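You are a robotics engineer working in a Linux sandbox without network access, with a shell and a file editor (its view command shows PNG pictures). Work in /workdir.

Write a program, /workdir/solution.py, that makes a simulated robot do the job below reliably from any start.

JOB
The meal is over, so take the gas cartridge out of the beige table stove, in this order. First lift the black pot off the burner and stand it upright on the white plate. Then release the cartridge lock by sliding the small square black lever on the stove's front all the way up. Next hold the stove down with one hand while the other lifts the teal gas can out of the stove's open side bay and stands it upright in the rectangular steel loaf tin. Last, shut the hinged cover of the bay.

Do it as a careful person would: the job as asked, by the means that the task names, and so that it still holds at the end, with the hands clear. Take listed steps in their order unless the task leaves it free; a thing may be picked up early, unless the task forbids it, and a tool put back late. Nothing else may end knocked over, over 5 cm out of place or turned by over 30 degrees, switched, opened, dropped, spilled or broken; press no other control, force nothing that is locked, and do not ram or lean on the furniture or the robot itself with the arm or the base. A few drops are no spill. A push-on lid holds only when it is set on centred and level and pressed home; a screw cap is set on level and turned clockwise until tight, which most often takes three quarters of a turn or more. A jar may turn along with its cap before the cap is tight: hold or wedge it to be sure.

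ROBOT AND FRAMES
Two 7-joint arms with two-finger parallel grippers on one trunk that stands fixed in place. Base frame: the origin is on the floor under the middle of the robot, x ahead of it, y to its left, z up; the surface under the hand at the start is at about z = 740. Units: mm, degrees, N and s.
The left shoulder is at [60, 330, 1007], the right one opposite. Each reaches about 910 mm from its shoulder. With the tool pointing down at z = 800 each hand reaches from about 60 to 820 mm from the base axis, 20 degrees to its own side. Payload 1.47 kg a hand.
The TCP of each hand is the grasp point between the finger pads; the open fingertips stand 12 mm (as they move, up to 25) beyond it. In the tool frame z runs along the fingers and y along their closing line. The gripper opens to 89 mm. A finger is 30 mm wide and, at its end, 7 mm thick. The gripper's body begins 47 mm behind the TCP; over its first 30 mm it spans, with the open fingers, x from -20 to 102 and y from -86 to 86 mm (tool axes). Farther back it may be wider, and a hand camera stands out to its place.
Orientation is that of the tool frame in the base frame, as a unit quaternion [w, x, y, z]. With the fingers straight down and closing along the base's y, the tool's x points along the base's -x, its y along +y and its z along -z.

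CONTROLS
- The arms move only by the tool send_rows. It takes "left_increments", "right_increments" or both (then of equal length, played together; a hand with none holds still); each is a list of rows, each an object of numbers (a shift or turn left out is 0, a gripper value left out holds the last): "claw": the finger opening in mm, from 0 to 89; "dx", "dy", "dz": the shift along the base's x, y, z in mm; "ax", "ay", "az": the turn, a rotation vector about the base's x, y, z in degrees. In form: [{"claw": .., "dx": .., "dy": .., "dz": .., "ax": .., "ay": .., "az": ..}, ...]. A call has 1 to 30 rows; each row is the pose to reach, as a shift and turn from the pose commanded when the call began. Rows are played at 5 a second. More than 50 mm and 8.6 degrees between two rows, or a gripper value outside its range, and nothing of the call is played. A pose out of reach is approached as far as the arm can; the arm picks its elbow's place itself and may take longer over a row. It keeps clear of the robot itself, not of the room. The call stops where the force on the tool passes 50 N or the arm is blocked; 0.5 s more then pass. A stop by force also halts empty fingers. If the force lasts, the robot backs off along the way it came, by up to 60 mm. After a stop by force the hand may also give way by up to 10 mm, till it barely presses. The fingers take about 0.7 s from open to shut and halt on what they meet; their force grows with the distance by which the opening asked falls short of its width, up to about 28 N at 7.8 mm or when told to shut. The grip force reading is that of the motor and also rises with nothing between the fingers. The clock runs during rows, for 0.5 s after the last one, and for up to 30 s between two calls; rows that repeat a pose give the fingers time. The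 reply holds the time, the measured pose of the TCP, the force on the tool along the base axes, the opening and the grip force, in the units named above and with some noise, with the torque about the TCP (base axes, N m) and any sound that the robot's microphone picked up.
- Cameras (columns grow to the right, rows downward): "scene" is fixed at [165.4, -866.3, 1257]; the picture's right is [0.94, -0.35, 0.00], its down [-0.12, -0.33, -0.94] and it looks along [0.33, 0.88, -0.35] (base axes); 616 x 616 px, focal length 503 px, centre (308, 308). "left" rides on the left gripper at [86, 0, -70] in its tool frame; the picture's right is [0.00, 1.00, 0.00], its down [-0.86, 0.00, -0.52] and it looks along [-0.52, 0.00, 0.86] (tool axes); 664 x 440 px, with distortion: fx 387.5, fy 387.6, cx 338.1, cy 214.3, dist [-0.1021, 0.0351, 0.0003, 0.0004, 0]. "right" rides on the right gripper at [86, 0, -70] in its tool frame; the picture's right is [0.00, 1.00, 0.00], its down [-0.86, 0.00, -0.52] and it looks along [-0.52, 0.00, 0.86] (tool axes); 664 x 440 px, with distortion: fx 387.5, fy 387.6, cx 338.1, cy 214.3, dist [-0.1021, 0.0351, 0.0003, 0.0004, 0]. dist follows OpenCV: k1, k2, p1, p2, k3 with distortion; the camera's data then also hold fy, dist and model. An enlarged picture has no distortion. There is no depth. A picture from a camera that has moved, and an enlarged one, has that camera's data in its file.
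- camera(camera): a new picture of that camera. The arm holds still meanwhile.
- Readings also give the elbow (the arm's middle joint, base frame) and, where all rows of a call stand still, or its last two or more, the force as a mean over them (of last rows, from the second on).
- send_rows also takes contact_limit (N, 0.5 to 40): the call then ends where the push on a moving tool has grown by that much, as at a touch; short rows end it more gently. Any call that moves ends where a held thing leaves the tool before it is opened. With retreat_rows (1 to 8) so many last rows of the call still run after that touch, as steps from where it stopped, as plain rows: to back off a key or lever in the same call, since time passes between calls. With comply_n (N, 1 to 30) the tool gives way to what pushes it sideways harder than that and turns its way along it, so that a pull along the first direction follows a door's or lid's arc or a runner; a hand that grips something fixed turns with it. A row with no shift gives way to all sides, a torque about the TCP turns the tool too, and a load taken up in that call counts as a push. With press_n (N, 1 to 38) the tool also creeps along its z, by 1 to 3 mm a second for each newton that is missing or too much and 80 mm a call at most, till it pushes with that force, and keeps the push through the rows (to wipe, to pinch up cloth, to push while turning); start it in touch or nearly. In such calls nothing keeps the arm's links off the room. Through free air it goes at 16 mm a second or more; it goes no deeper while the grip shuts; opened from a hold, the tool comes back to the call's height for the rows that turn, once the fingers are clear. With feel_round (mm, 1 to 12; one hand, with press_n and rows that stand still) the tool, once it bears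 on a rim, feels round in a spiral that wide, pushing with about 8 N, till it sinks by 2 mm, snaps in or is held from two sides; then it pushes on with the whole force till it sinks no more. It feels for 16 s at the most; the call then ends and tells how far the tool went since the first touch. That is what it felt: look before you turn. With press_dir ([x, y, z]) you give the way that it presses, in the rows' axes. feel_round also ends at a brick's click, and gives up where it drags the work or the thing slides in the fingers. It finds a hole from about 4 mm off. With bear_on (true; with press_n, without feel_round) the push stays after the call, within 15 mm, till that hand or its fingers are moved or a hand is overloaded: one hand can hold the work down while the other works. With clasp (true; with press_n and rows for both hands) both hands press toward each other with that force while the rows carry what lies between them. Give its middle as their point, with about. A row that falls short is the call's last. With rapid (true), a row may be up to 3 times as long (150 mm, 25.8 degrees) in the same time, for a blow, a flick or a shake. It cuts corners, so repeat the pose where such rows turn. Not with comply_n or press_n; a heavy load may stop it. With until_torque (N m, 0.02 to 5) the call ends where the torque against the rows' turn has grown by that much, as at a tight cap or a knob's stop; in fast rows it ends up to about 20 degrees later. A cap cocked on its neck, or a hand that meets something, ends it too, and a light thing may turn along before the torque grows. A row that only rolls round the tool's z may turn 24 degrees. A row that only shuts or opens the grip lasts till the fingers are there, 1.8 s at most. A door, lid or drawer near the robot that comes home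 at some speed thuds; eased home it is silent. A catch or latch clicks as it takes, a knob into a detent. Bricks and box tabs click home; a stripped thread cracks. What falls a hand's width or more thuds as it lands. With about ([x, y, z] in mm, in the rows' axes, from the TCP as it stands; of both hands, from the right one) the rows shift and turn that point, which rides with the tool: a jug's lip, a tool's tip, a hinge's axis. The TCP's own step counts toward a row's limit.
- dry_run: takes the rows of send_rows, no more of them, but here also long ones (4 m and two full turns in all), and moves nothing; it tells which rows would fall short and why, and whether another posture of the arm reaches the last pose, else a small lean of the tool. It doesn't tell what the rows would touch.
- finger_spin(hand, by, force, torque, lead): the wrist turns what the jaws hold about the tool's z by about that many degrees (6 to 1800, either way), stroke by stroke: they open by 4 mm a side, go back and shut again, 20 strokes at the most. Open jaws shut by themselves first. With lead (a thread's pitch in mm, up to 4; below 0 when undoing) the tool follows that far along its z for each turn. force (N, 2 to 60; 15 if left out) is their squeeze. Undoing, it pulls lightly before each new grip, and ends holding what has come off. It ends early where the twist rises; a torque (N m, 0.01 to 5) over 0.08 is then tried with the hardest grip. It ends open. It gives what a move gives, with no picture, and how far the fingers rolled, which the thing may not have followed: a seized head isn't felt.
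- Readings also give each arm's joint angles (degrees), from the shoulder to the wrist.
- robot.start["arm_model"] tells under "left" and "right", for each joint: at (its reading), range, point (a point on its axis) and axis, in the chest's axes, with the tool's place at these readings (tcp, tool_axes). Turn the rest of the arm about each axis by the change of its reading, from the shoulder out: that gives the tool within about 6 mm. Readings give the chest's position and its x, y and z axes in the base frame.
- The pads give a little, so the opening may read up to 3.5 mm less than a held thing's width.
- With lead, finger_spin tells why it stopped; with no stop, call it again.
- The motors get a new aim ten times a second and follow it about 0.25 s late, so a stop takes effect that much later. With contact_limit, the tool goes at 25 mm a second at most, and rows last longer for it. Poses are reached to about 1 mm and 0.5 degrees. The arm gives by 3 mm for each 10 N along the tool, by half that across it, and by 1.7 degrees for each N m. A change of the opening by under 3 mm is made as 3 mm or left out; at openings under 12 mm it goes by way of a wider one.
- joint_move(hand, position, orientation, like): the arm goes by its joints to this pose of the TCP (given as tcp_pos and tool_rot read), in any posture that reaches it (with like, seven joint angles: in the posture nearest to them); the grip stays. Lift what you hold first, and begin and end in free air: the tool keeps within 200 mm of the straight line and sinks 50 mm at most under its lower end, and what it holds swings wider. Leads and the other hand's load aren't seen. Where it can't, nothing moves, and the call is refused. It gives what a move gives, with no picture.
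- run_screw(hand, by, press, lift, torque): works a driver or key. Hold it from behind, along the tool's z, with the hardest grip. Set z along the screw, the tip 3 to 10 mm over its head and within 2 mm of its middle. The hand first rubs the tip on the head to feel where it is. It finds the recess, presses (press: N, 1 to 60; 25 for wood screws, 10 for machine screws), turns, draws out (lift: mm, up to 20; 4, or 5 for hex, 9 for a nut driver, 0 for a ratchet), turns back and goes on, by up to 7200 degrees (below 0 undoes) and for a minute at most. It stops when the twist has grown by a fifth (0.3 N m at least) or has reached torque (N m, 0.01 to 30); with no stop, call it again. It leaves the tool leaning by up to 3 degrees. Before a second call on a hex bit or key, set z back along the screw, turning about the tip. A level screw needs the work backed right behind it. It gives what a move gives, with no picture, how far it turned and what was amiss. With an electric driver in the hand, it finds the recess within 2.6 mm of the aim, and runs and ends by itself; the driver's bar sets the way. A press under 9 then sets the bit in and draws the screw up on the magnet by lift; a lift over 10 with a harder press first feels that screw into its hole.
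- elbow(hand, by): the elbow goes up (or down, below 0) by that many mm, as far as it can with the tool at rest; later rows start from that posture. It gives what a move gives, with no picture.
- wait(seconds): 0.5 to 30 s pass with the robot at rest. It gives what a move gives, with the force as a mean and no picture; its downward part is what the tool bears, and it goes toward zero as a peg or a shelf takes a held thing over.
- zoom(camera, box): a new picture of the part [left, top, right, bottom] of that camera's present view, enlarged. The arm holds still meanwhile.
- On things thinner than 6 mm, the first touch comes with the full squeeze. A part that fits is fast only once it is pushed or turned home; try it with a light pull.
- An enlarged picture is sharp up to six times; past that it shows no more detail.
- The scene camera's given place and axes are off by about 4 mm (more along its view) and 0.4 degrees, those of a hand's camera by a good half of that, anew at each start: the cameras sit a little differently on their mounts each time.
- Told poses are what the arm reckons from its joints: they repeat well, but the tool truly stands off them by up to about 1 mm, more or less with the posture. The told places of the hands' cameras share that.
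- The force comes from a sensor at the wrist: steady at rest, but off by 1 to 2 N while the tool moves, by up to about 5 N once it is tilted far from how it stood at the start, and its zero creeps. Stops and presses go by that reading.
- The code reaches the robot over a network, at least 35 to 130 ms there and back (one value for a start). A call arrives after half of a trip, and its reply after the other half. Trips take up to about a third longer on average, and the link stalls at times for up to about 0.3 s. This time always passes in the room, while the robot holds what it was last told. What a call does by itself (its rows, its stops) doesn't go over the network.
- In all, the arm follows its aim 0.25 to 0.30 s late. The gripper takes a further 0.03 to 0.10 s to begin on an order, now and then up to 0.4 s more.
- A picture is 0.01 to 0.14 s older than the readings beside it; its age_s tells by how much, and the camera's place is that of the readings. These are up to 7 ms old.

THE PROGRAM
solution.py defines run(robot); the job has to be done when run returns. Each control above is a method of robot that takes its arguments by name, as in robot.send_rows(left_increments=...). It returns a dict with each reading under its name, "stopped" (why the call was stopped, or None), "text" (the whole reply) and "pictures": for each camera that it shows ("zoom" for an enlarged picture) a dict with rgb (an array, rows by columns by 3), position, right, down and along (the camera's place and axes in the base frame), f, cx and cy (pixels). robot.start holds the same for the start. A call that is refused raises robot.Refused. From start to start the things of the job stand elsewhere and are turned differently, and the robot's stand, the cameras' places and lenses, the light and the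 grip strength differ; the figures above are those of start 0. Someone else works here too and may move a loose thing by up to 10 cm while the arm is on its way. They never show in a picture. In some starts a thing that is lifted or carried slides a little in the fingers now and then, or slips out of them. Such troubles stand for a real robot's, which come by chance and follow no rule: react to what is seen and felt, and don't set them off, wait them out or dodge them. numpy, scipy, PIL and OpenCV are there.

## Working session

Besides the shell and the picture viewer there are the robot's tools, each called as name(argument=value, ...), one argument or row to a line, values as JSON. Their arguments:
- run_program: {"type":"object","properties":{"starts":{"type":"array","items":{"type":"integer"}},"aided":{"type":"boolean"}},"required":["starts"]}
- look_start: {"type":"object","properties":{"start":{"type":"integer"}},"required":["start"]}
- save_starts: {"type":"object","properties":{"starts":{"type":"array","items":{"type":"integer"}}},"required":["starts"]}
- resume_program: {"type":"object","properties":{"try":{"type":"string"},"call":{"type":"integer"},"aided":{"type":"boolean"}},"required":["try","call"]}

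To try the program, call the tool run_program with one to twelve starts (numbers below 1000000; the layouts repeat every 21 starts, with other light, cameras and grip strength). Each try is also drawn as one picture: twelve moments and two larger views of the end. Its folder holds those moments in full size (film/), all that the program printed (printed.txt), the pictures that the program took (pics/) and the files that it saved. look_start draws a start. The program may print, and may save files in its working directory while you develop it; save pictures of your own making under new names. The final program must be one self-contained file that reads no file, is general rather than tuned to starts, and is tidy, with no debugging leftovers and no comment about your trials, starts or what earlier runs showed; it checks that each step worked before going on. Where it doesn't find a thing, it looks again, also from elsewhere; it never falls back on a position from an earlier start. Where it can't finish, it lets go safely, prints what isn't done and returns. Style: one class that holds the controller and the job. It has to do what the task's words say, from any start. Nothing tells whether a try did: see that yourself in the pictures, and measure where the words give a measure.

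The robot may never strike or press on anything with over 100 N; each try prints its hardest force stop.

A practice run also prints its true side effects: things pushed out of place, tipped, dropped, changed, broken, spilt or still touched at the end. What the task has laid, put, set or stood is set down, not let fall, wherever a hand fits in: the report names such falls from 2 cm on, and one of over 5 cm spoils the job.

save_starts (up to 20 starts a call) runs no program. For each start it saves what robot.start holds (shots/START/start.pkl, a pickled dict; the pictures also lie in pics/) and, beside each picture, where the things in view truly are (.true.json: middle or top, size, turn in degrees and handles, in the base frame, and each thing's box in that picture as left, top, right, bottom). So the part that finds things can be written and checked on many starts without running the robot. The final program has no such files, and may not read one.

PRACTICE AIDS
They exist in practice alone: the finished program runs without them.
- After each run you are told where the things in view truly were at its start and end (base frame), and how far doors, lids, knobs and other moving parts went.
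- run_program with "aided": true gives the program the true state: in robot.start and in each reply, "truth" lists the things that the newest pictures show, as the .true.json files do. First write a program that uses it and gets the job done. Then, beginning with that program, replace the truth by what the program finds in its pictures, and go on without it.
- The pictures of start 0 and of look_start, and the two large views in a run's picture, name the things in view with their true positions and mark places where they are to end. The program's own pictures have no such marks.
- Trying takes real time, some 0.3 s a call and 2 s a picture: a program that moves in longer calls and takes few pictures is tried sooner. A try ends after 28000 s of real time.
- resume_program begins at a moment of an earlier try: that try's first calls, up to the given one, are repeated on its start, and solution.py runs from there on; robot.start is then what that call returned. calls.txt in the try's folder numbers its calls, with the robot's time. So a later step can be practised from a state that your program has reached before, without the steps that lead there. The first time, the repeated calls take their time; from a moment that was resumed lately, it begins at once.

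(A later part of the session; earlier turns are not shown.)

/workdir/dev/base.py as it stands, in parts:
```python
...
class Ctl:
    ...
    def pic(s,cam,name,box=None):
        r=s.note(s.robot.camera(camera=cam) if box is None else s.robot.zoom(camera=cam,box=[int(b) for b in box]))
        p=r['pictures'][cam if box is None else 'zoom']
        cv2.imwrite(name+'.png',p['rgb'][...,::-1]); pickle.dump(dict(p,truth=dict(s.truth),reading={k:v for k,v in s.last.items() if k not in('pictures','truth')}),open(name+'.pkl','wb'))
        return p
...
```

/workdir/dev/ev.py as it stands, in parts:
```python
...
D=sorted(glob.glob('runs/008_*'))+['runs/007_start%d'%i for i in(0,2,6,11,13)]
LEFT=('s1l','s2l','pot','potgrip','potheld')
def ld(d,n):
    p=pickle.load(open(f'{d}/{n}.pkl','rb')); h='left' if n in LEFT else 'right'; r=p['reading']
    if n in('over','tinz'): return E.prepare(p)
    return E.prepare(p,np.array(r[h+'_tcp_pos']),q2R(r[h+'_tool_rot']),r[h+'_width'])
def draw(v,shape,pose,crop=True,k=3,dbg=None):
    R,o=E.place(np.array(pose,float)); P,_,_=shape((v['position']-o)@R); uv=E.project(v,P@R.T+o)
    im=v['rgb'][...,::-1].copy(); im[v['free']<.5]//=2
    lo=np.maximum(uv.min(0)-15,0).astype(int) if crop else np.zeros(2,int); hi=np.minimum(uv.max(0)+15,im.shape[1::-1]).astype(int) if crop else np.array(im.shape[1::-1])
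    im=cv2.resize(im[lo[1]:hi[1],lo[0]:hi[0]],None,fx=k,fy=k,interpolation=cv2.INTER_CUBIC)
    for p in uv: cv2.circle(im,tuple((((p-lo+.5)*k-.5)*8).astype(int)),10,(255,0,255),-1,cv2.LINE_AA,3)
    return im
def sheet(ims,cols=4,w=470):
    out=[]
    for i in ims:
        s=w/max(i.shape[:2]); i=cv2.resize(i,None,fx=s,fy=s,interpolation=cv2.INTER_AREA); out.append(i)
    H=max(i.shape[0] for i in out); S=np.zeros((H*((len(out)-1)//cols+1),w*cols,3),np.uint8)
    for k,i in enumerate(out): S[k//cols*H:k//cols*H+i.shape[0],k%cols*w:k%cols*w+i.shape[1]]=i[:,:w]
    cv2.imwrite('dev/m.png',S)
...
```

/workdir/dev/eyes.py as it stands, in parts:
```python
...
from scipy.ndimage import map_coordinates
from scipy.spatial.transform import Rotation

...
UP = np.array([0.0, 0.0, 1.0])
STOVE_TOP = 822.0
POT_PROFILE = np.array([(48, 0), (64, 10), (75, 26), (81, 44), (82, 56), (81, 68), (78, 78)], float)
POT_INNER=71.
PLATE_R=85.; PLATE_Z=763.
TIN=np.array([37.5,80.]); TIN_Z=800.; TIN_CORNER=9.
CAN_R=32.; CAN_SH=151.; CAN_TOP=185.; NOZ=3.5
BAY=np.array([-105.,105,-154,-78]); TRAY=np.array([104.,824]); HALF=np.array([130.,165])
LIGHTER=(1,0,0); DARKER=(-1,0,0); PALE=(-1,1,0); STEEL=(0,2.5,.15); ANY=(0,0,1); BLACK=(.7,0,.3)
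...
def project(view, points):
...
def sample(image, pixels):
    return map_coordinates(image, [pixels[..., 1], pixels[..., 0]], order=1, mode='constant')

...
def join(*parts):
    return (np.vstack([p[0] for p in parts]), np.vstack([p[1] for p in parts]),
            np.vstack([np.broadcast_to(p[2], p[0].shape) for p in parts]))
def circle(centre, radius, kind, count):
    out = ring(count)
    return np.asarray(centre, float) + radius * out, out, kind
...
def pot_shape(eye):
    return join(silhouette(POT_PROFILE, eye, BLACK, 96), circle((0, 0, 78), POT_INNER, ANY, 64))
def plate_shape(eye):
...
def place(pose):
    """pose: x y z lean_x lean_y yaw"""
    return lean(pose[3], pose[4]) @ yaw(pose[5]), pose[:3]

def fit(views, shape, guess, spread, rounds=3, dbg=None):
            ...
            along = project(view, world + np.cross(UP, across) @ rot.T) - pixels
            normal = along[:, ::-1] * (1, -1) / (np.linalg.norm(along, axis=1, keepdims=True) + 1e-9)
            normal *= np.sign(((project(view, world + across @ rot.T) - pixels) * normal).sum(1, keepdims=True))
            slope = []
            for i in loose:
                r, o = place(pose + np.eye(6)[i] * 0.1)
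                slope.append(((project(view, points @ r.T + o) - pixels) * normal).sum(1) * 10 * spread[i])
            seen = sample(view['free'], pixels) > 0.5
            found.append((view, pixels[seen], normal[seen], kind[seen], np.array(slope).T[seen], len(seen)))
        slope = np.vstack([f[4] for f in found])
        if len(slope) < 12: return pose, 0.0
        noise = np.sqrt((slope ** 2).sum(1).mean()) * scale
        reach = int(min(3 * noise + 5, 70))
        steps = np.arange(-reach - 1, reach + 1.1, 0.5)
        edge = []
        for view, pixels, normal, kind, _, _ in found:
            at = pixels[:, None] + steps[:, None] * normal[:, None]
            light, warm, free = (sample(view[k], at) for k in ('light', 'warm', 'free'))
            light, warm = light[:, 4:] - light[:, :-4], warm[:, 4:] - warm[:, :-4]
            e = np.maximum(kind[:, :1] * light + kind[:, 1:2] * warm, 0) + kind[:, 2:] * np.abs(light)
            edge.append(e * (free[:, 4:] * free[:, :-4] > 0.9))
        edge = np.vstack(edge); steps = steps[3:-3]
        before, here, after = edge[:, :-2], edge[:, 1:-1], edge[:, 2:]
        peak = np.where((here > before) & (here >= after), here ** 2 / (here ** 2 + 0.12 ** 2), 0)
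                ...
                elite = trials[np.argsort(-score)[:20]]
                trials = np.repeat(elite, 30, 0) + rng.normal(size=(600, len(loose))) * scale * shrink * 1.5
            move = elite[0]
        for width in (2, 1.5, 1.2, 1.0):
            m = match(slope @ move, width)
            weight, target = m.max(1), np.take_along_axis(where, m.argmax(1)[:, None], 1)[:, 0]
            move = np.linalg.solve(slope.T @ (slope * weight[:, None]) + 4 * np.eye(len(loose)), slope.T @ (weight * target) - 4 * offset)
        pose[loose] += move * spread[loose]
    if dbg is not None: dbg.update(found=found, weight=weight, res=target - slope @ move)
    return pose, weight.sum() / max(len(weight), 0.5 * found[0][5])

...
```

View /workdir/dev/m.png

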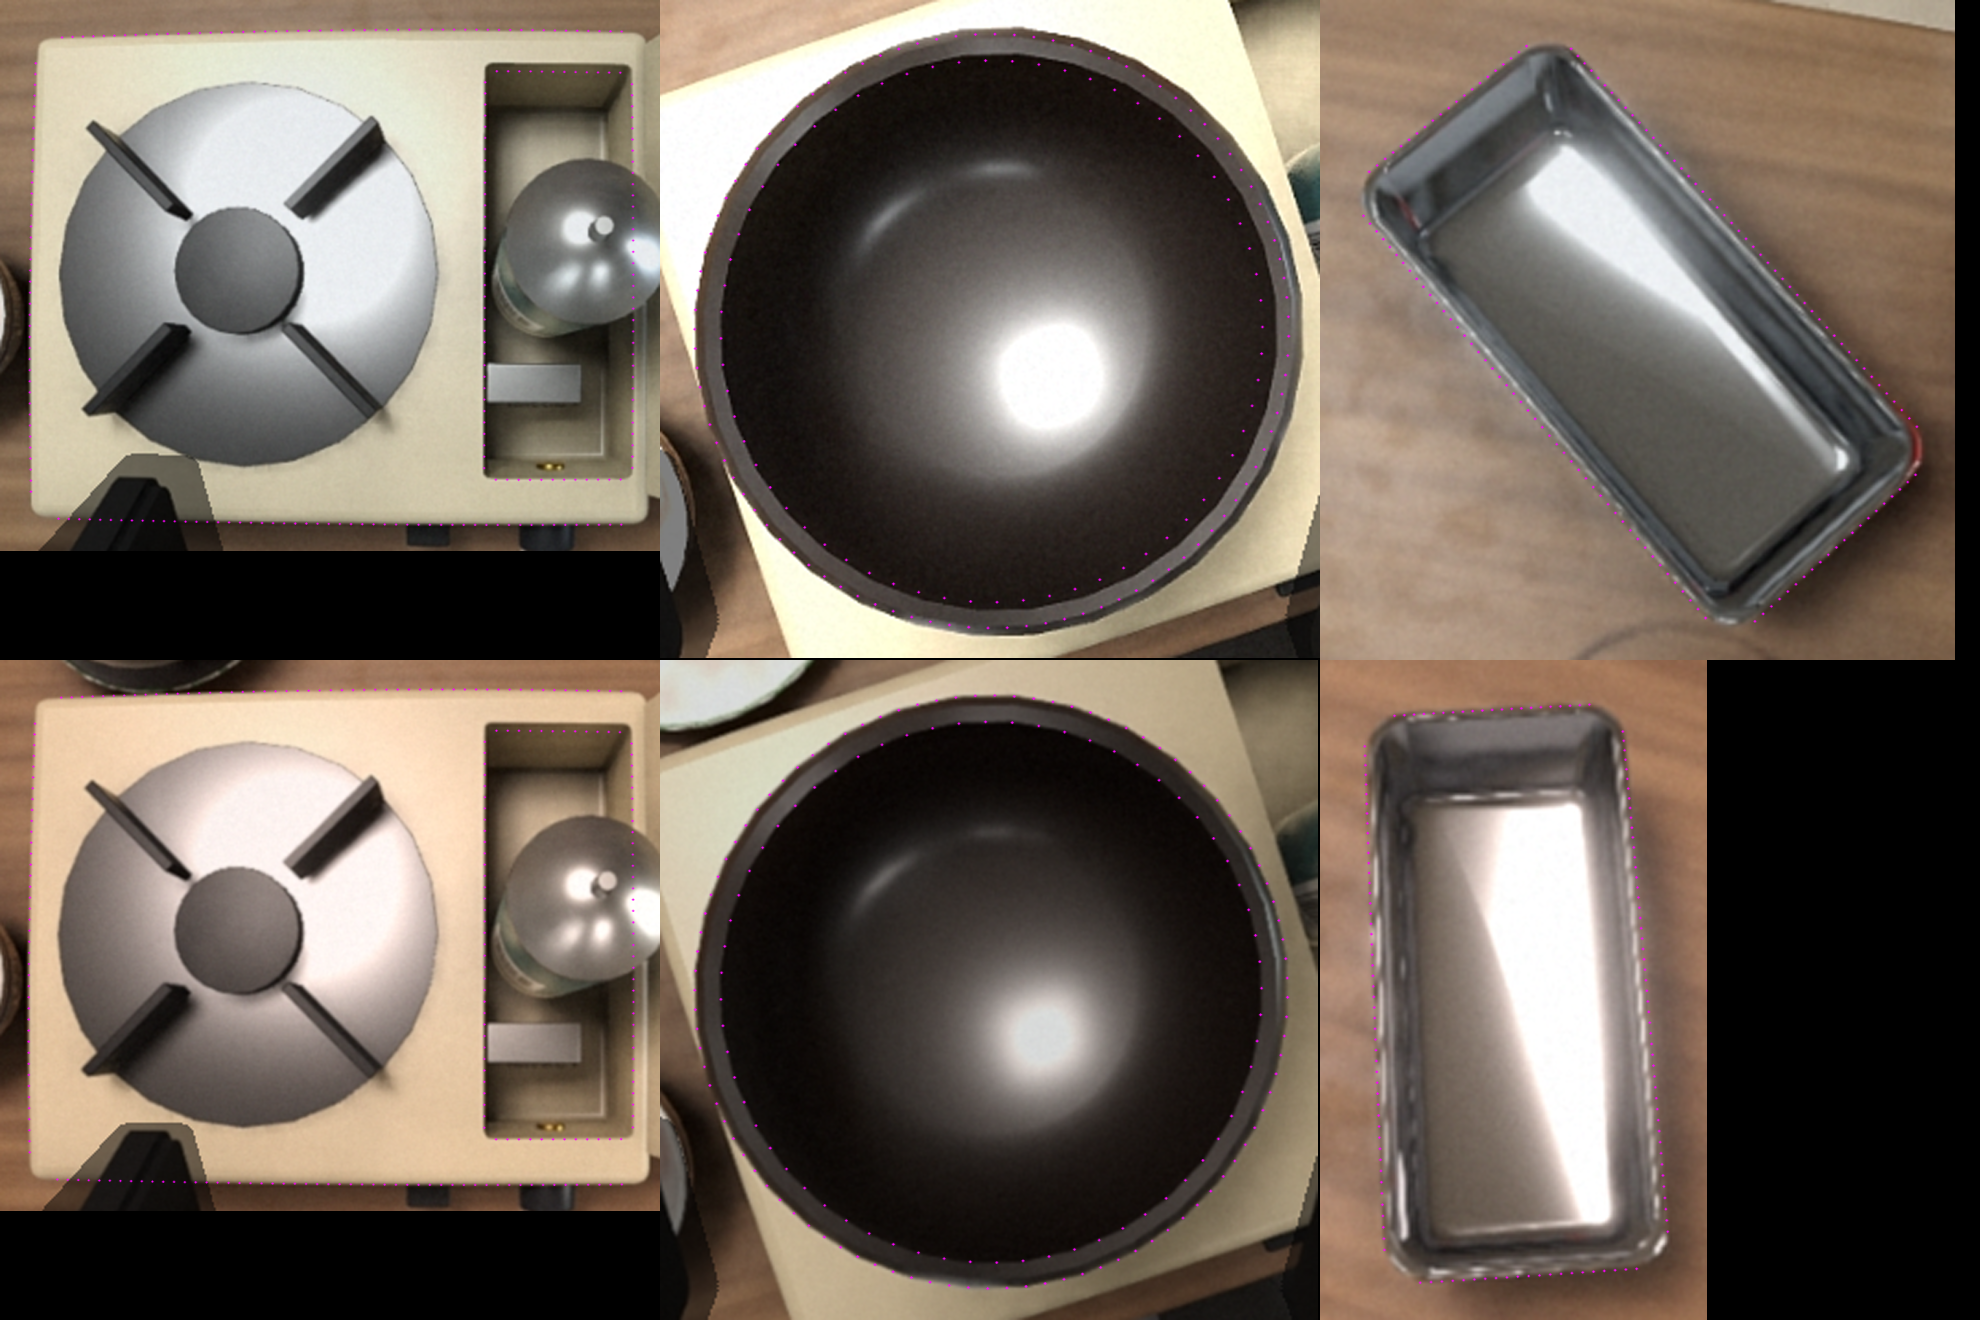

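```bash
cd /workdir; cat > dev/t3.py <<'EOF'
from ev import *
def resid(v,shape,pose):
    """per model point: residual in mm (outward) and weight"""
    R,o=E.place(pose); P,A,K=shape((v['position']-o)@R); W=P@R.T+o
    s=np.arange(-5,5.01,.1); at=E.project(v,W[:,None]+s[:,None]*(A@R.T)[:,None]); n=at[:,60]-at[:,40]; n/=np.linalg.norm(n,axis=1,keepdims=True)
    g=lambda k:E.sample(v[k],at+n[:,None])-E.sample(v[k],at-n[:,None])
    l,w=g('light'),g('warm'); e=np.maximum(K[:,:1]*l+K[:,1:2]*w,0)+K[:,2:]*abs(l); e*=E.sample(v['free'],at)
    return P,A,s[e.argmax(1)],e.max(1)
if __name__=='__main__':
  E.BAY[:]=[-105,109,-154,-78]
  for name in('stove','s1l','s1r','pot','can0'):
    acc={}; Z=[]
    for d in D:
        v=ld(d,name); t=v['truth']['table gas stove']
        p,q=E.fit([v],E.stove_shape,[*t['centre'][:2],0,0,0,t['yaw']+90],[4,4,4,.3,.3,2]); Z.append([p[0]-t['centre'][0],p[1]-t['centre'][1],p[2],p[3],p[4],q])
        P,A,r,w=resid(v,E.stove_shape,p)
        for a in set(map(tuple,A)):
            for bay in(0,1):
                m=(A==a).all(1)&((P[:,2]==822)==bay)&(w>.08)
                if m.sum()>5: acc.setdefault((bay,int(a[0]),int(a[1])),[]).append(np.median(r[m]))
    print(name,'mean',np.mean(Z,0).round(2),'sd',np.std(Z,0).round(2))
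    print('   ',' '.join('%s %.2f(%.2f)'%(k,np.median(x),np.std(x)) for k,x in sorted(acc.items())))
  print(t)
EOF
python3 dev/t3.py
```

```text
stove mean [-0.98  1.91 -0.1   0.1   0.1   0.83] sd [1.1  1.99 2.19 0.05 0.05 0.02]
    (0, -1, 0) 0.10(0.18) (0, 0, 1) 0.20(0.12) (0, 1, 0) -0.20(0.12) (1, -1, 0) -0.50(0.27) (1, 0, -1) -0.00(0.18) (1, 0, 1) -0.10(0.22) (1, 1, 0) 0.20(0.21)
s1l mean [ 0.3  -0.32 -1.09 -0.03  0.03  0.76] sd [0.94 0.93 2.23 0.06 0.05 0.04]
    (0, -1, 0) -0.00(0.18) (0, 0, 1) 0.05(0.12) (0, 1, 0) -0.10(0.10) (1, -1, 0) -0.60(0.21) (1, 0, -1) -0.00(0.29) (1, 0, 1) 0.20(0.28) (1, 1, 0) 0.20(0.24)
s1r mean [-0.1   0.95 -0.12  0.04  0.04  0.7 ] sd [0.99 1.46 2.05 0.05 0.05 0.04]
    (0, -1, 0) 0.10(0.12) (0, 0, 1) 0.12(0.89) (0, 1, 0) -0.10(0.06) (1, -1, 0) -0.60(0.21) (1, 0, -1) 0.10(0.20) (1, 0, 1) -0.00(0.20) (1, 1, 0) 0.30(0.25)
pot mean [ 0.07 -0.67 -1.07 -0.04  0.04  0.78] sd [1.19 1.05 2.29 0.05 0.04 0.03]
    (0, -1, 0) -0.00(0.18) (0, 0, 1) -0.00(0.09) (0, 1, 0) -0.10(0.06) (1, -1, 0) -0.35(0.15) (1, 0, -1) 0.20(0.12) (1, 0, 1) -0.00(0.11) (1, 1, 0) 0.20(0.11)
can0 mean [-0.53  0.09 -0.28  0.01  0.06  0.8 ] sd [1.   1.15 2.04 0.05 0.06 0.01]
    (0, -1, 0) 0.10(0.08) (0, 1, 0) -0.10(0.09) (1, -1, 0) -0.25(0.10) (1, 0, -1) 0.20(0.14) (1, 0, 1) 0.10(0.07) (1, 1, 0) 0.15(0.14)
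{'name': 'table gas stove', 'centre': [337.0, 28.0, 794.0], 'size': [330.0, 260.0, 108.0], 'yaw': -86.0, 'tilt': 0, 'foot_top_z': [740.0, 848.0]}
```

```bash
cd /workdir; python3 - <<'EOF'
import sys; sys.path.insert(0,'dev')
from ev import *
ims=[]
for n in('hover0','hover1','placed'):
  for d in('008_start13','008_start4','008_start18','008_start15'):
    v=ld('runs/'+d,n); ims.append(v['rgb'][20:340,170:510,::-1].copy())
sheet(ims,4,470)
EOF
```

```text
(no output)
```

View /workdir/dev/m.png

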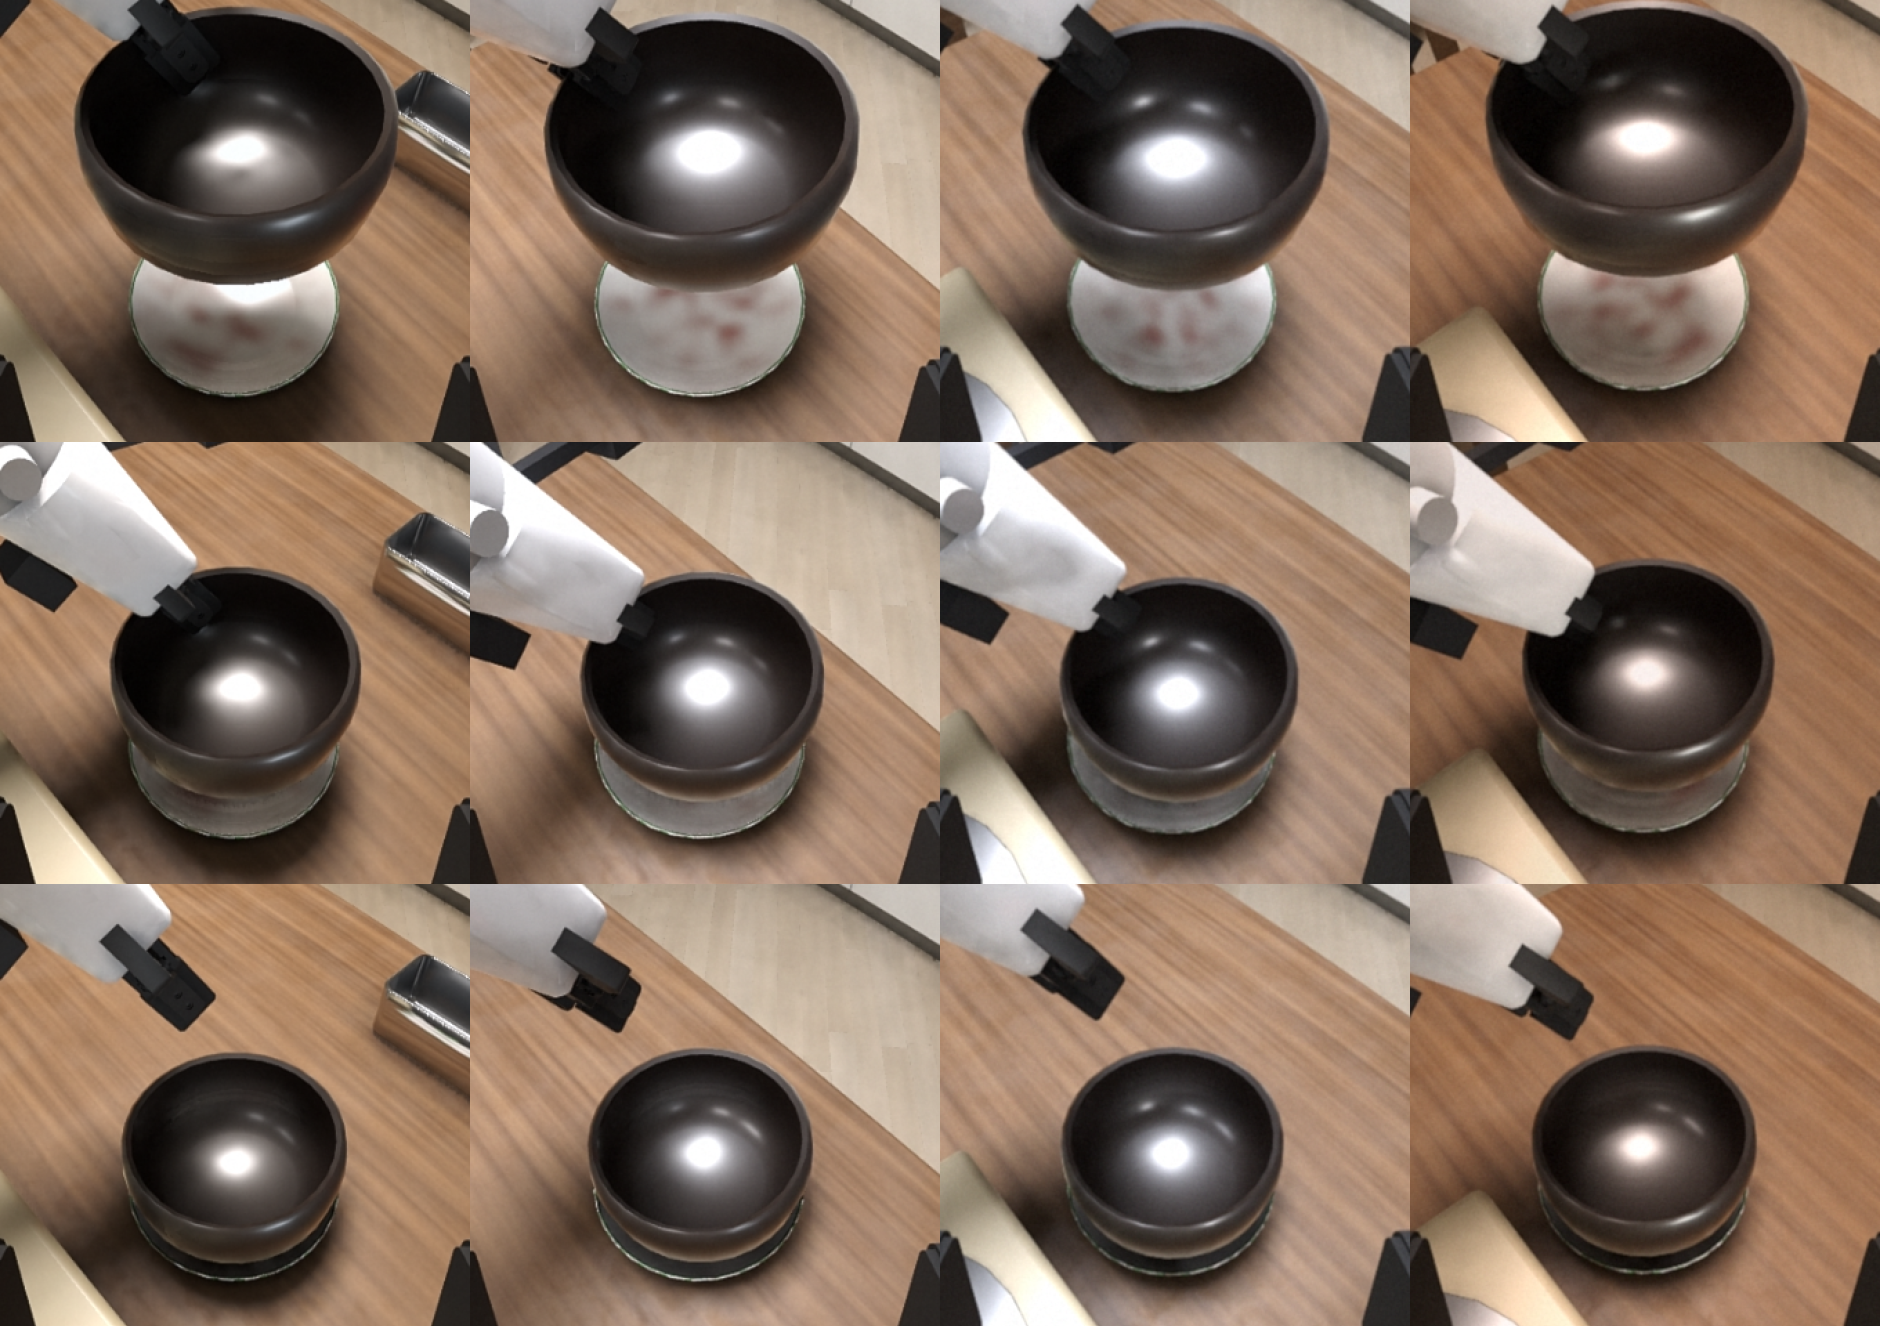

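```bash
cd /workdir; python3 - <<'EOF'
import re
s=open('dev/eyes.py').read()
s=s.replace("STOVE_TOP = 822.0","STOVE_TOP = 82.0").replace("PLATE_Z=763.","PLATE_Z=23.").replace("TIN_Z=800.","TIN_Z=60.").replace("BAY=np.array([-105.,105,-154,-78])","BAY=np.array([-104.5,109.2,-154.1,-78])")
s=s.replace("from scipy.spatial.transform import Rotation","from scipy.optimize import least_squares\nfrom scipy.spatial.transform import Rotation")
s=s.replace("found.append((view, pixels[seen], normal[seen], kind[seen], np.array(slope).T[seen], len(seen)))","found.append((view, pixels[seen], normal[seen], kind[seen], np.array(slope).T[seen], len(seen), points[seen]))")
s=s.replace("for view, pixels, normal, kind, _, _ in found:","for view, pixels, normal, kind, _, _, _ in found:")
s=s.replace("dbg.update(found=found, weight=weight, res=target - slope @ move)","dbg.update(found=found, weight=weight, target=target, res=target - slope @ move)")
s+='''
def remount(pic, fix):
    axes = np.array([pic['right'], pic['down'], pic['along']]).T
    right, down, along = (axes @ Rotation.from_rotvec(fix[3:], degrees=True).as_matrix()).T
    return dict(pic, position=pic['position'] + axes @ fix[:3], right=right, down=down, along=along)
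def calibrate(views, guess, prior=(30,30,1,.03,.03,5)):
    """views: (hand index, view)"""
    edges = []
    for k, view in views:
        d = {}; pose, q = fit([view], stove_shape, guess, [4, 4, 4, .3, .3, 1.5], dbg=d)
        if q > 0.4:
            _, pixels, normal, _, _, _, points = d['found'][0]
            edges.append((k, view, points, normal, (pixels * normal).sum(1) + d['target'], np.sqrt(d['weight'])))
    scale = np.r_[prior, [2, 2, 2.5, .25, .25, .25] * 2, [.4] * 3 * len(edges)]
    def residual(x):
        x, out = x * scale, [x]
        rot, origin = place(guess + x[:6])
        for i, (k, view, points, normal, target, weight) in enumerate(edges):
            pixels = project(remount(view, x[6 + 6 * k:12 + 6 * k]), points @ rot.T + origin + x[18 + 3 * i:21 + 3 * i])
            out.append(((pixels * normal).sum(1) - target) * weight / 0.8)
        return np.concatenate(out)
    r = least_squares(residual, np.zeros(len(scale)))
    x = r.x * scale
    return guess + x[:6], x[6:12], x[12:18], x[18:].reshape(-1,3)
'''
open('dev/eyes.py','w').write(s)
EOF
cat > dev/t4.py <<'EOF'
from ev import *
M={}
for d in D:
    V=[(0,ld(d,'s1l')),(0,ld(d,'pot')),(1,ld(d,'s1r')),(1,ld(d,'can0')),(1,ld(d,'can1')),(1,ld(d,'lever'))]
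    t=V[0][1]['truth']['table gas stove']; g=np.array([*t['centre'][:2],740,0,0,t['yaw']+90.])
    p0,l0,r0,a0=E.calibrate(V,g)
    p,l,r,a=E.calibrate(V,g,(.4,.4,.3,.03,.03,.3)); M[d]=(l,r,p)
    print(d[-3:],(p0-g)[[0,1,2,5]].round(1),'L',l.round(1),'R',r.round(1),abs(a).max().round(1))
pickle.dump(M,open('dev/mounts.pkl','wb'))
EOF
python3 dev/t4.py
```

```text
t12 [ 0.4  2.3 -1.5 -0.1] L [ 1.  -0.9 -4.   0.1 -0.1  0.1] R [ 1.   0.4 -4.1 -0.   0.4 -0.1] 0.9
t13 [ 0.1 -1.  -0.  -0.6] L [-0.9 -0.2 -1.7  0.  -0.2 -0.1] R [-0.5  1.5  1.1  0.1  0.  -0.2] 0.3
t15 [ 1.4  1.9 -1.   0.1] L [ 1.8  2.  -2.7 -0.1 -0.  -0.1] R [-1.7  1.  -0.4 -0.2  0.1 -0.2] 0.8
t16 [-0.   0.9 -0.1 -0.4] L [ 0.9  0.9 -0.2 -0.1 -0.1  0. ] R [ 1.  -0.3  0.6  0.2  0.1  0.1] 0.2
t18 [ 0.9 -0.6 -0.5 -0.2] L [ 0.   0.9 -0.   0.2 -0.1  0.1] R [-0.7  2.2 -4.  -0.1  0.1  0. ] 0.3
rt3 [ 0.3  1.9 -1.  -0.2] L [ 0.3  1.2 -2.6 -0.2  0.1  0.1] R [ 0.2 -1.1  1.2 -0.   0.3 -0. ] 0.7
rt4 [ 0.7  0.  -0.1  0.1] L [ 1.7  2.1 -1.1 -0.1 -0.1 -0.1] R [ 0.8  1.7  0.6  0.1 -0.   0.1] 0.3
rt5 [-0.2 -0.5 -0.5  0. ] L [-0.3 -0.7 -5.4  0.1 -0.   0.3] R [-1.1  1.4 -0.7  0.2 -0.   0.2] 0.3
rt7 [ 0.1  1.2 -0.   0.1] L [-1.1  0.6  4.  -0.  -0.   0.1] R [ 0.9 -0.  -0.2  0.   0.   0.3] 0.4
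rt8 [ 0.8  2.2 -0.1  0. ] L [ 2.3  1.1  1.7  0.  -0.3 -0.1] R [ 2.2  0.3 -0.4  0.2 -0.2 -0.1] 0.4
rt0 [-0.7  0.1  0.1 -0.1] L [ 0.9  1.1 -0.4 -0.1 -0.1  0.1] R [-3.1 -0.2  4.3  0.2  0.1 -0. ] 0.3
rt2 [-0.9  1.6 -0.5 -0.5] L [ 1.9  0.4  0.6 -0.2 -0.1 -0.6] R [ 0.3 -0.4 -2.5 -0.   0.   0.2] 0.6
rt6 [-0.3  1.3 -0.4  0.2] L [ 2.9 -1.8 -1.  -0.  -0.2 -0. ] R [-0.1 -0.2 -2.8  0.   0.2  0.2] 0.3
t11 [-0.4 -0.5 -0.1  0. ] L [ 0.1  0.1 -2.4 -0.   0.1 -0.1] R [-3.   0.1  2.6  0.   0.1 -0. ] 0.3
t13 [-0.3 -0.5 -0.4 -0.5] L [-0.8 -0.1 -1.8  0.  -0.2 -0.1] R [-0.3  0.4  1.   0.1 -0.  -0.2] 0.7
```

```bash
cd /workdir; cat >> dev/ev.py <<'EOF'
import os
M=pickle.load(open('dev/mounts.pkl','rb'))
def ldc(d,n): return E.remount(ld(d,n),M[d][0 if n in LEFT else 1])
EOF
cat > dev/t5.py <<'EOF'
from ev import *
from scipy.optimize import least_squares
from scipy.interpolate import CubicSpline
ZS=np.array([0,8,18,30,42,54,66,78.]); rs=np.array([48,62,71,77.5,81,82,81,78.]); zz=np.arange(0,78.1,3)
inner=71.
for it in range(3):
    E.POT_PROFILE=np.c_[CubicSpline(ZS,rs)(zz),zz]; E.POT_INNER=inner
    obs=[]
    for d in D[:10]:
        for n in('s1l','s1r','pot','hover0','hover1'):
            v=ldc(d,n); t=v['truth']['earthenware pot']
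            if t['tilt']>1: continue
            g=np.array([*t['centre'][:2],t['centre'][2]-39,0,0,0.]); sp=np.array([.7,.7,.7,1,1,0]) if n[0]=='h' else np.array([.7,.7,.5,.1,.1,0])
            db={}; p,q=E.fit([v],E.pot_shape,g,sp+[1,1,1,0,0,0],dbg=db)
            _,px,nr,_,_,_,pts=db['found'][0]
            obs.append((v,g,p,sp,pts,nr,(px*nr).sum(1)+db['target'],np.sqrt(db['weight']),q,n))
    def res(x):
        prof=np.c_[CubicSpline(ZS,x[:8])(zz),zz]; out=[np.diff(x[:8],3)*.3]
        for i,(v,g,p,sp,pts,nr,tg,w,q,n) in enumerate(obs):
            dx=x[10+5*i:15+5*i]; R,o=E.place(g+np.r_[dx,0]); eye=(v['position']-o)@R
            r=np.hypot(*pts[:,:2].T); u=pts*[1,1,0]/r[:,None]; isin=abs(r-inner)+abs(pts[:,2]-78)<1e-6
            k=((prof[:,0]-(u@eye)[:,None])/(eye[2]-prof[:,1])).argmax(1)
            P=np.where(isin[:,None],u*x[8]+[0,0,x[9]],u*prof[k,:1]+prof[k,1:]*[0,0,1])
            out+=[((E.project(v,P@R.T+o)*nr).sum(1)-tg)*w/2,dx/sp[:5]]
        return np.concatenate(out)
    r=least_squares(res,np.r_[rs,inner,78,np.zeros(5*len(obs))],max_nfev=6)
    rs,inner=r.x[:8],r.x[8]; print(r.x[:10].round(1),{n:round(np.mean([o[8] for o in obs if o[9]==n]),2) for n in('s1l','s1r','pot','hover0','hover1')})
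ims=[draw(o[0],E.pot_shape,o[2]) for o in obs if o[9] in('hover0','s1r')][:6]; sheet(ims,3,600)
EOF
time python3 dev/t5.py
```

```text
[34.  53.6 67.8 77.  80.  81.1 80.6 78.7 71.5 78.9] {'s1l': np.float64(0.7), 's1r': np.float64(0.55), 'pot': np.float64(0.9), 'hover0': np.float64(0.54), 'hover1': np.float64(0.47)}
[30.1 51.7 67.1 76.9 79.3 80.4 80.4 78.7 71.6 78.6] {'s1l': np.float64(0.8), 's1r': np.float64(0.61), 'pot': np.float64(0.88), 'hover0': np.float64(0.58), 'hover1': np.float64(0.5)}
[31.4 52.4 67.4 76.8 78.9 80.2 80.3 78.7 71.7 78.5] {'s1l': np.float64(0.83), 's1r': np.float64(0.62), 'pot': np.float64(0.9), 'hover0': np.float64(0.58), 'hover1': np.float64(0.52)}
real	0m36.034s
user	0m53.687s
sys	0m0.526s
```

View /workdir/dev/m.png

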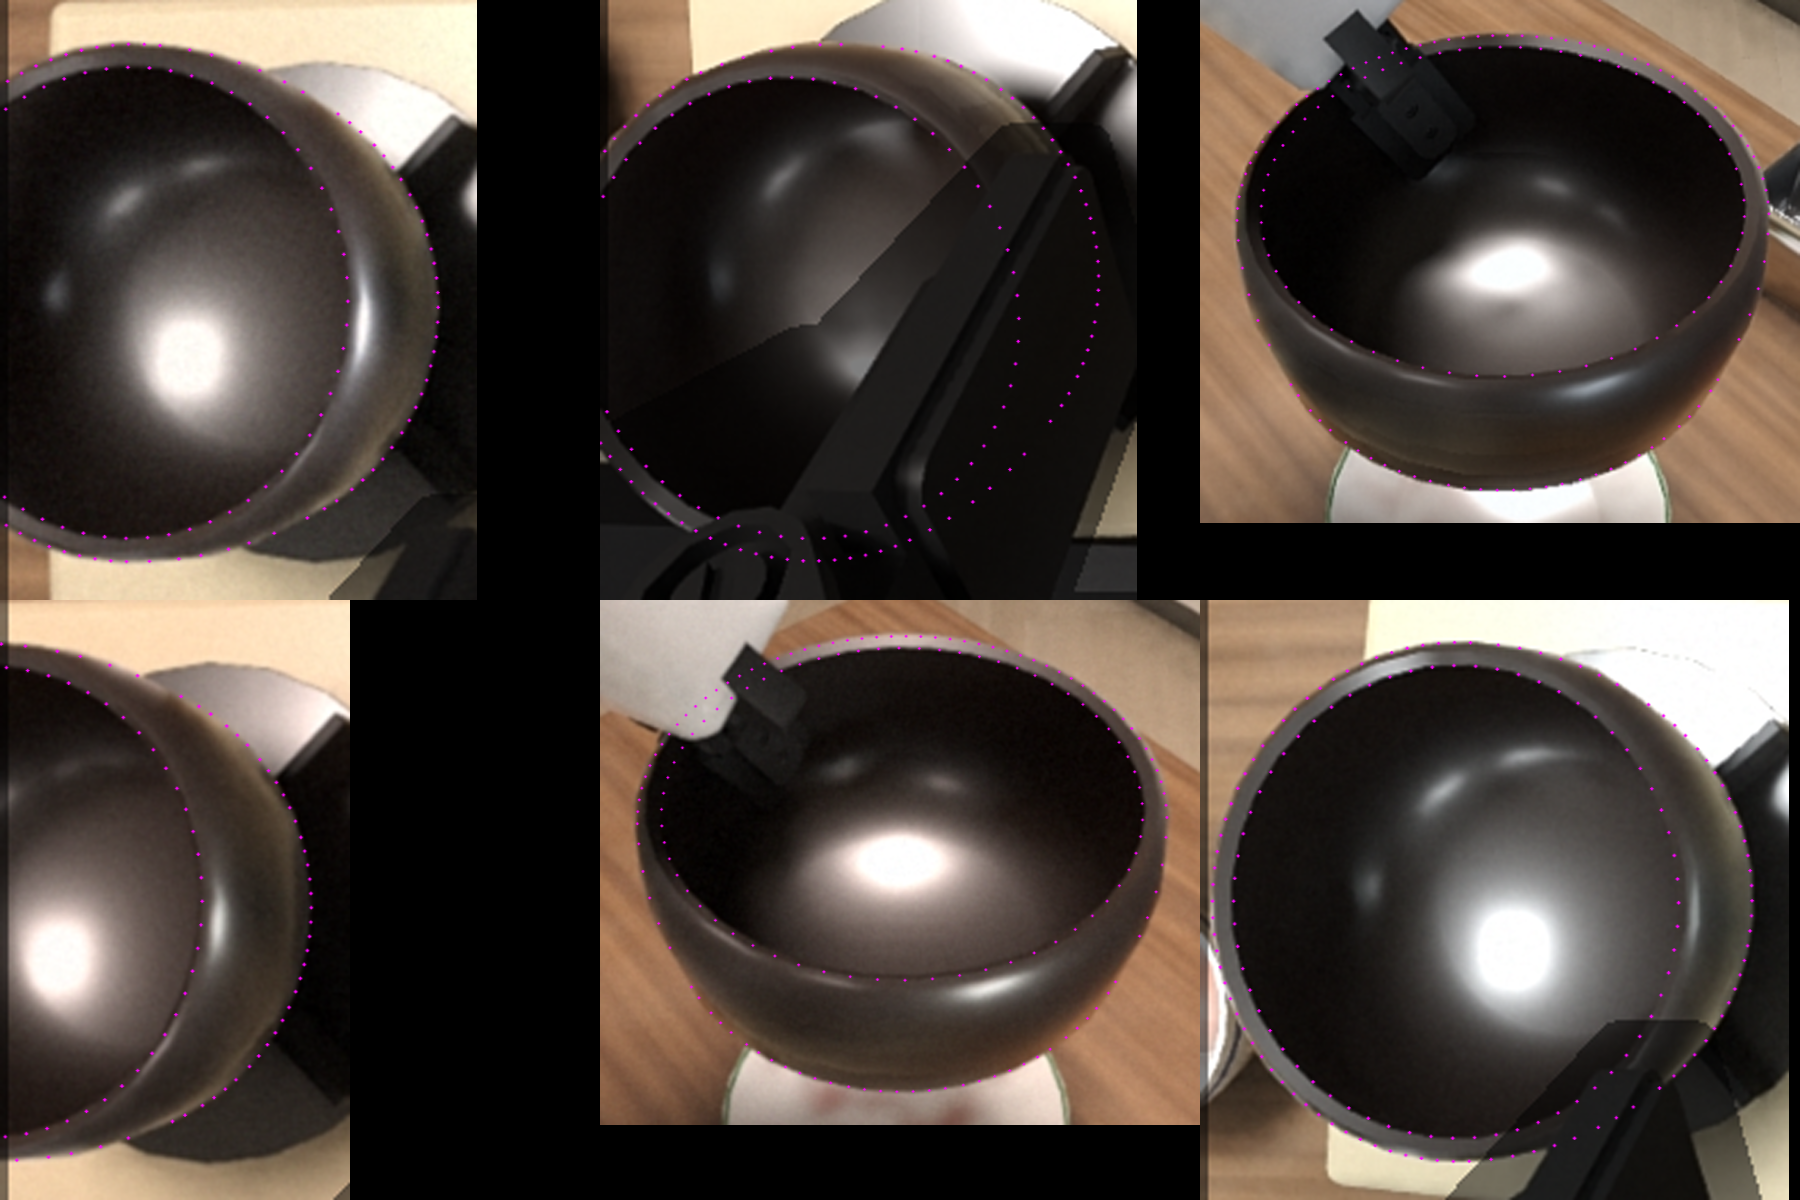

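```bash
cd /workdir; python3 - <<'EOF'
s=open('dev/eyes.py').read()
s=s.replace("POT_PROFILE = np.array([(48, 0), (64, 10), (75, 26), (81, 44), (82, 56), (81, 68), (78, 78)], float)\nPOT_INNER=71.","POT_PROFILE = np.array([(45, 0), (54, 8), (67.5, 18), (73, 24), (76.8, 30), (79, 42), (80.3, 54), (80.3, 66), (78.7, 78)])\nPOT_INNER=71.6")
s=s.replace("circle((0, 0, 78), POT_INNER, ANY, 64)","circle((0, 0, 78.5), POT_INNER, BLACK, 64)")
open('dev/eyes.py','w').write(s)
EOF
cat > dev/t6.py <<'EOF'
from ev import *
ims=[]
for d in('runs/008_start8','runs/008_start15'):
  for n in('can0','can1','can2','can4'):
    v=ldc(d,n); t=v['truth']['butane can']; c=t['centre']
    ims.append(draw(v,E.can_shape,[c[0],c[1],c[2]-92+151,0,0,0]))
sheet(ims,4,480)
EOF
python3 dev/t6.py
```

```text
(no output)
```

View /workdir/dev/m.png

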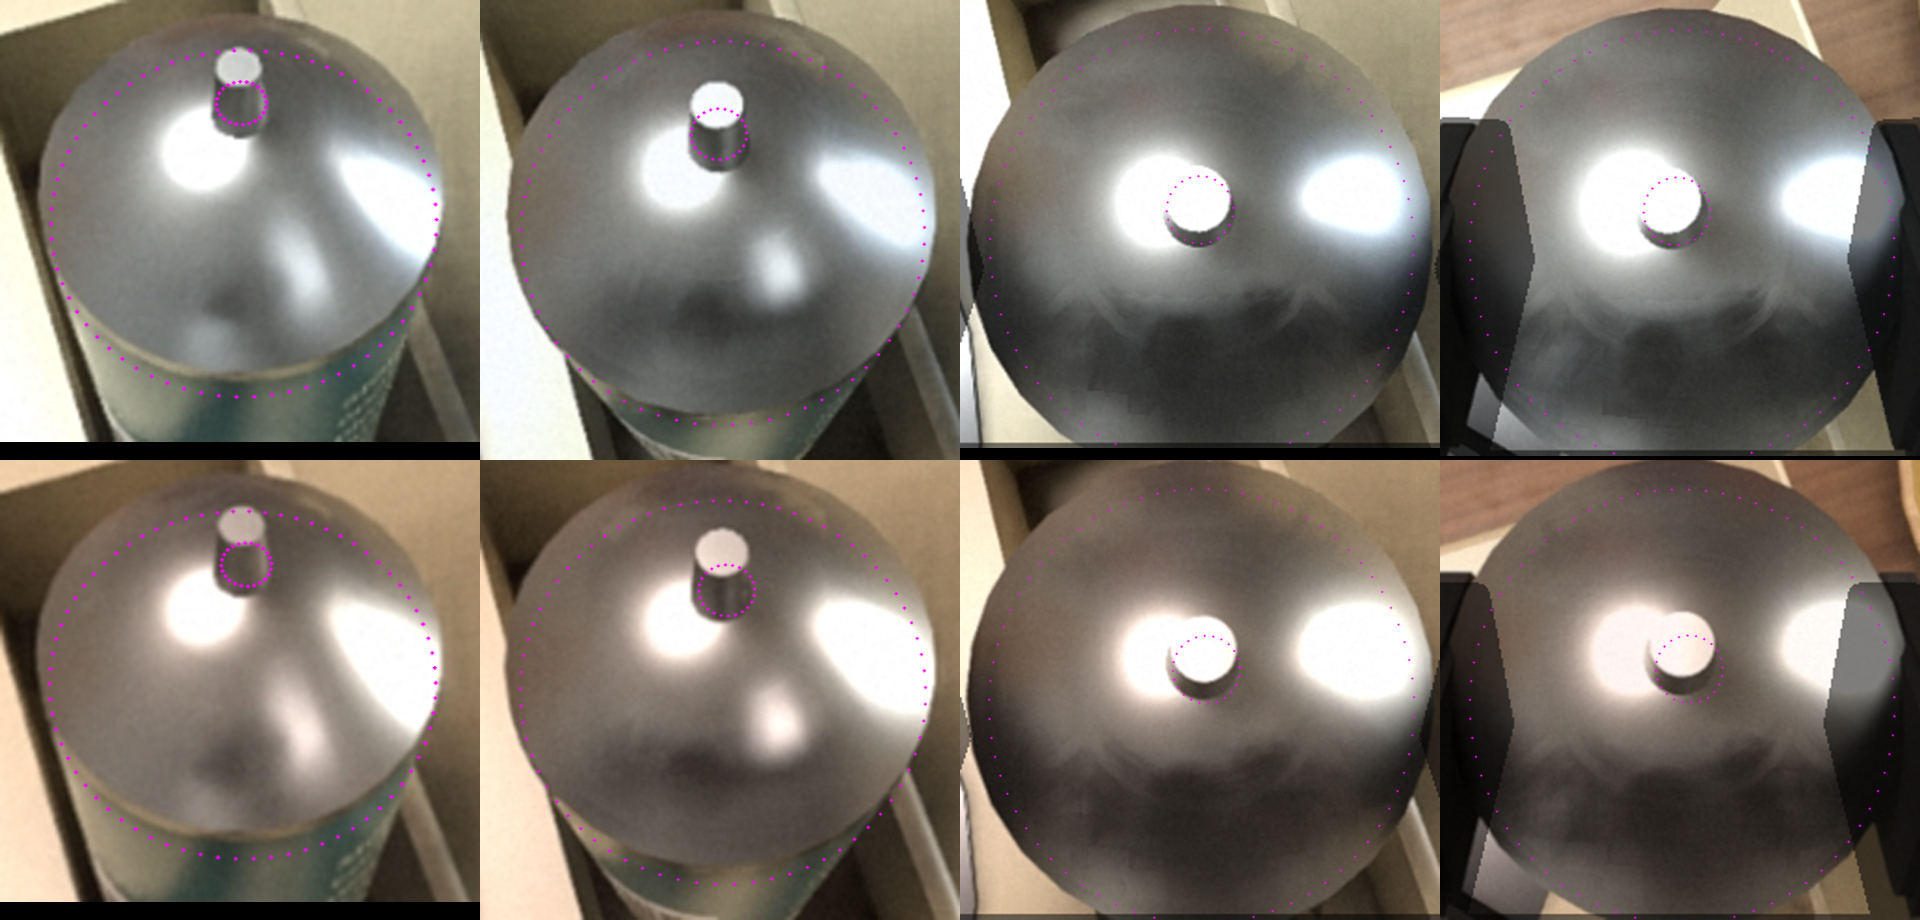

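```bash
cd /workdir; cat > dev/t7.py <<'EOF'
from ev import *
from scipy.optimize import least_squares
for r0,z0,kind,n in((32,911,(0,1.5,1),72),(3,945,(-1,0,0),32)):
  out=[]
  for d in D[:10]:
    V=[ldc(d,k) for k in('can0','can1','can2')]; c=V[0]['truth']['butane can']['centre']; obs=[]
    sh=lambda e:E.join(E.circle((0,0,0),r0,kind,n))
    for v in V:
        db={}; p,q=E.fit([v],sh,[c[0],c[1],z0,0,0,0],[1.5,1.5,2,0,0,0],dbg=db)
        _,px,nr,_,_,_,pts=db['found'][0]; obs.append((v,pts/r0,nr,(px*nr).sum(1)+db['target'],np.sqrt(db['weight']),q))
    f=lambda x:np.concatenate([((E.project(v,u*x[3]+x[:3])*nr).sum(1)-t)*w for v,u,nr,t,w,q in obs])
    r=least_squares(f,[c[0],c[1],z0,r0]); out.append([*(r.x-[c[0],c[1],0,0]),np.std(r.fun),*[o[5] for o in obs]])
  print(np.median(out,0).round(2),np.std(out,0).round(2))
EOF
python3 dev/t7.py
```

```text
[9.0000e-02 1.2000e-01 9.1333e+02 3.1860e+01 4.6000e-01 7.1000e-01
 7.0000e-01 7.0000e-01] [0.54 0.28 0.52 0.14 0.09 0.02 0.02 0.03]
[1.000e-02 9.000e-02 9.452e+02 3.090e+00 3.700e-01 8.900e-01 9.000e-01
 6.600e-01] [0.7  0.29 0.6  0.04 0.08 0.03 0.02 0.05]
```

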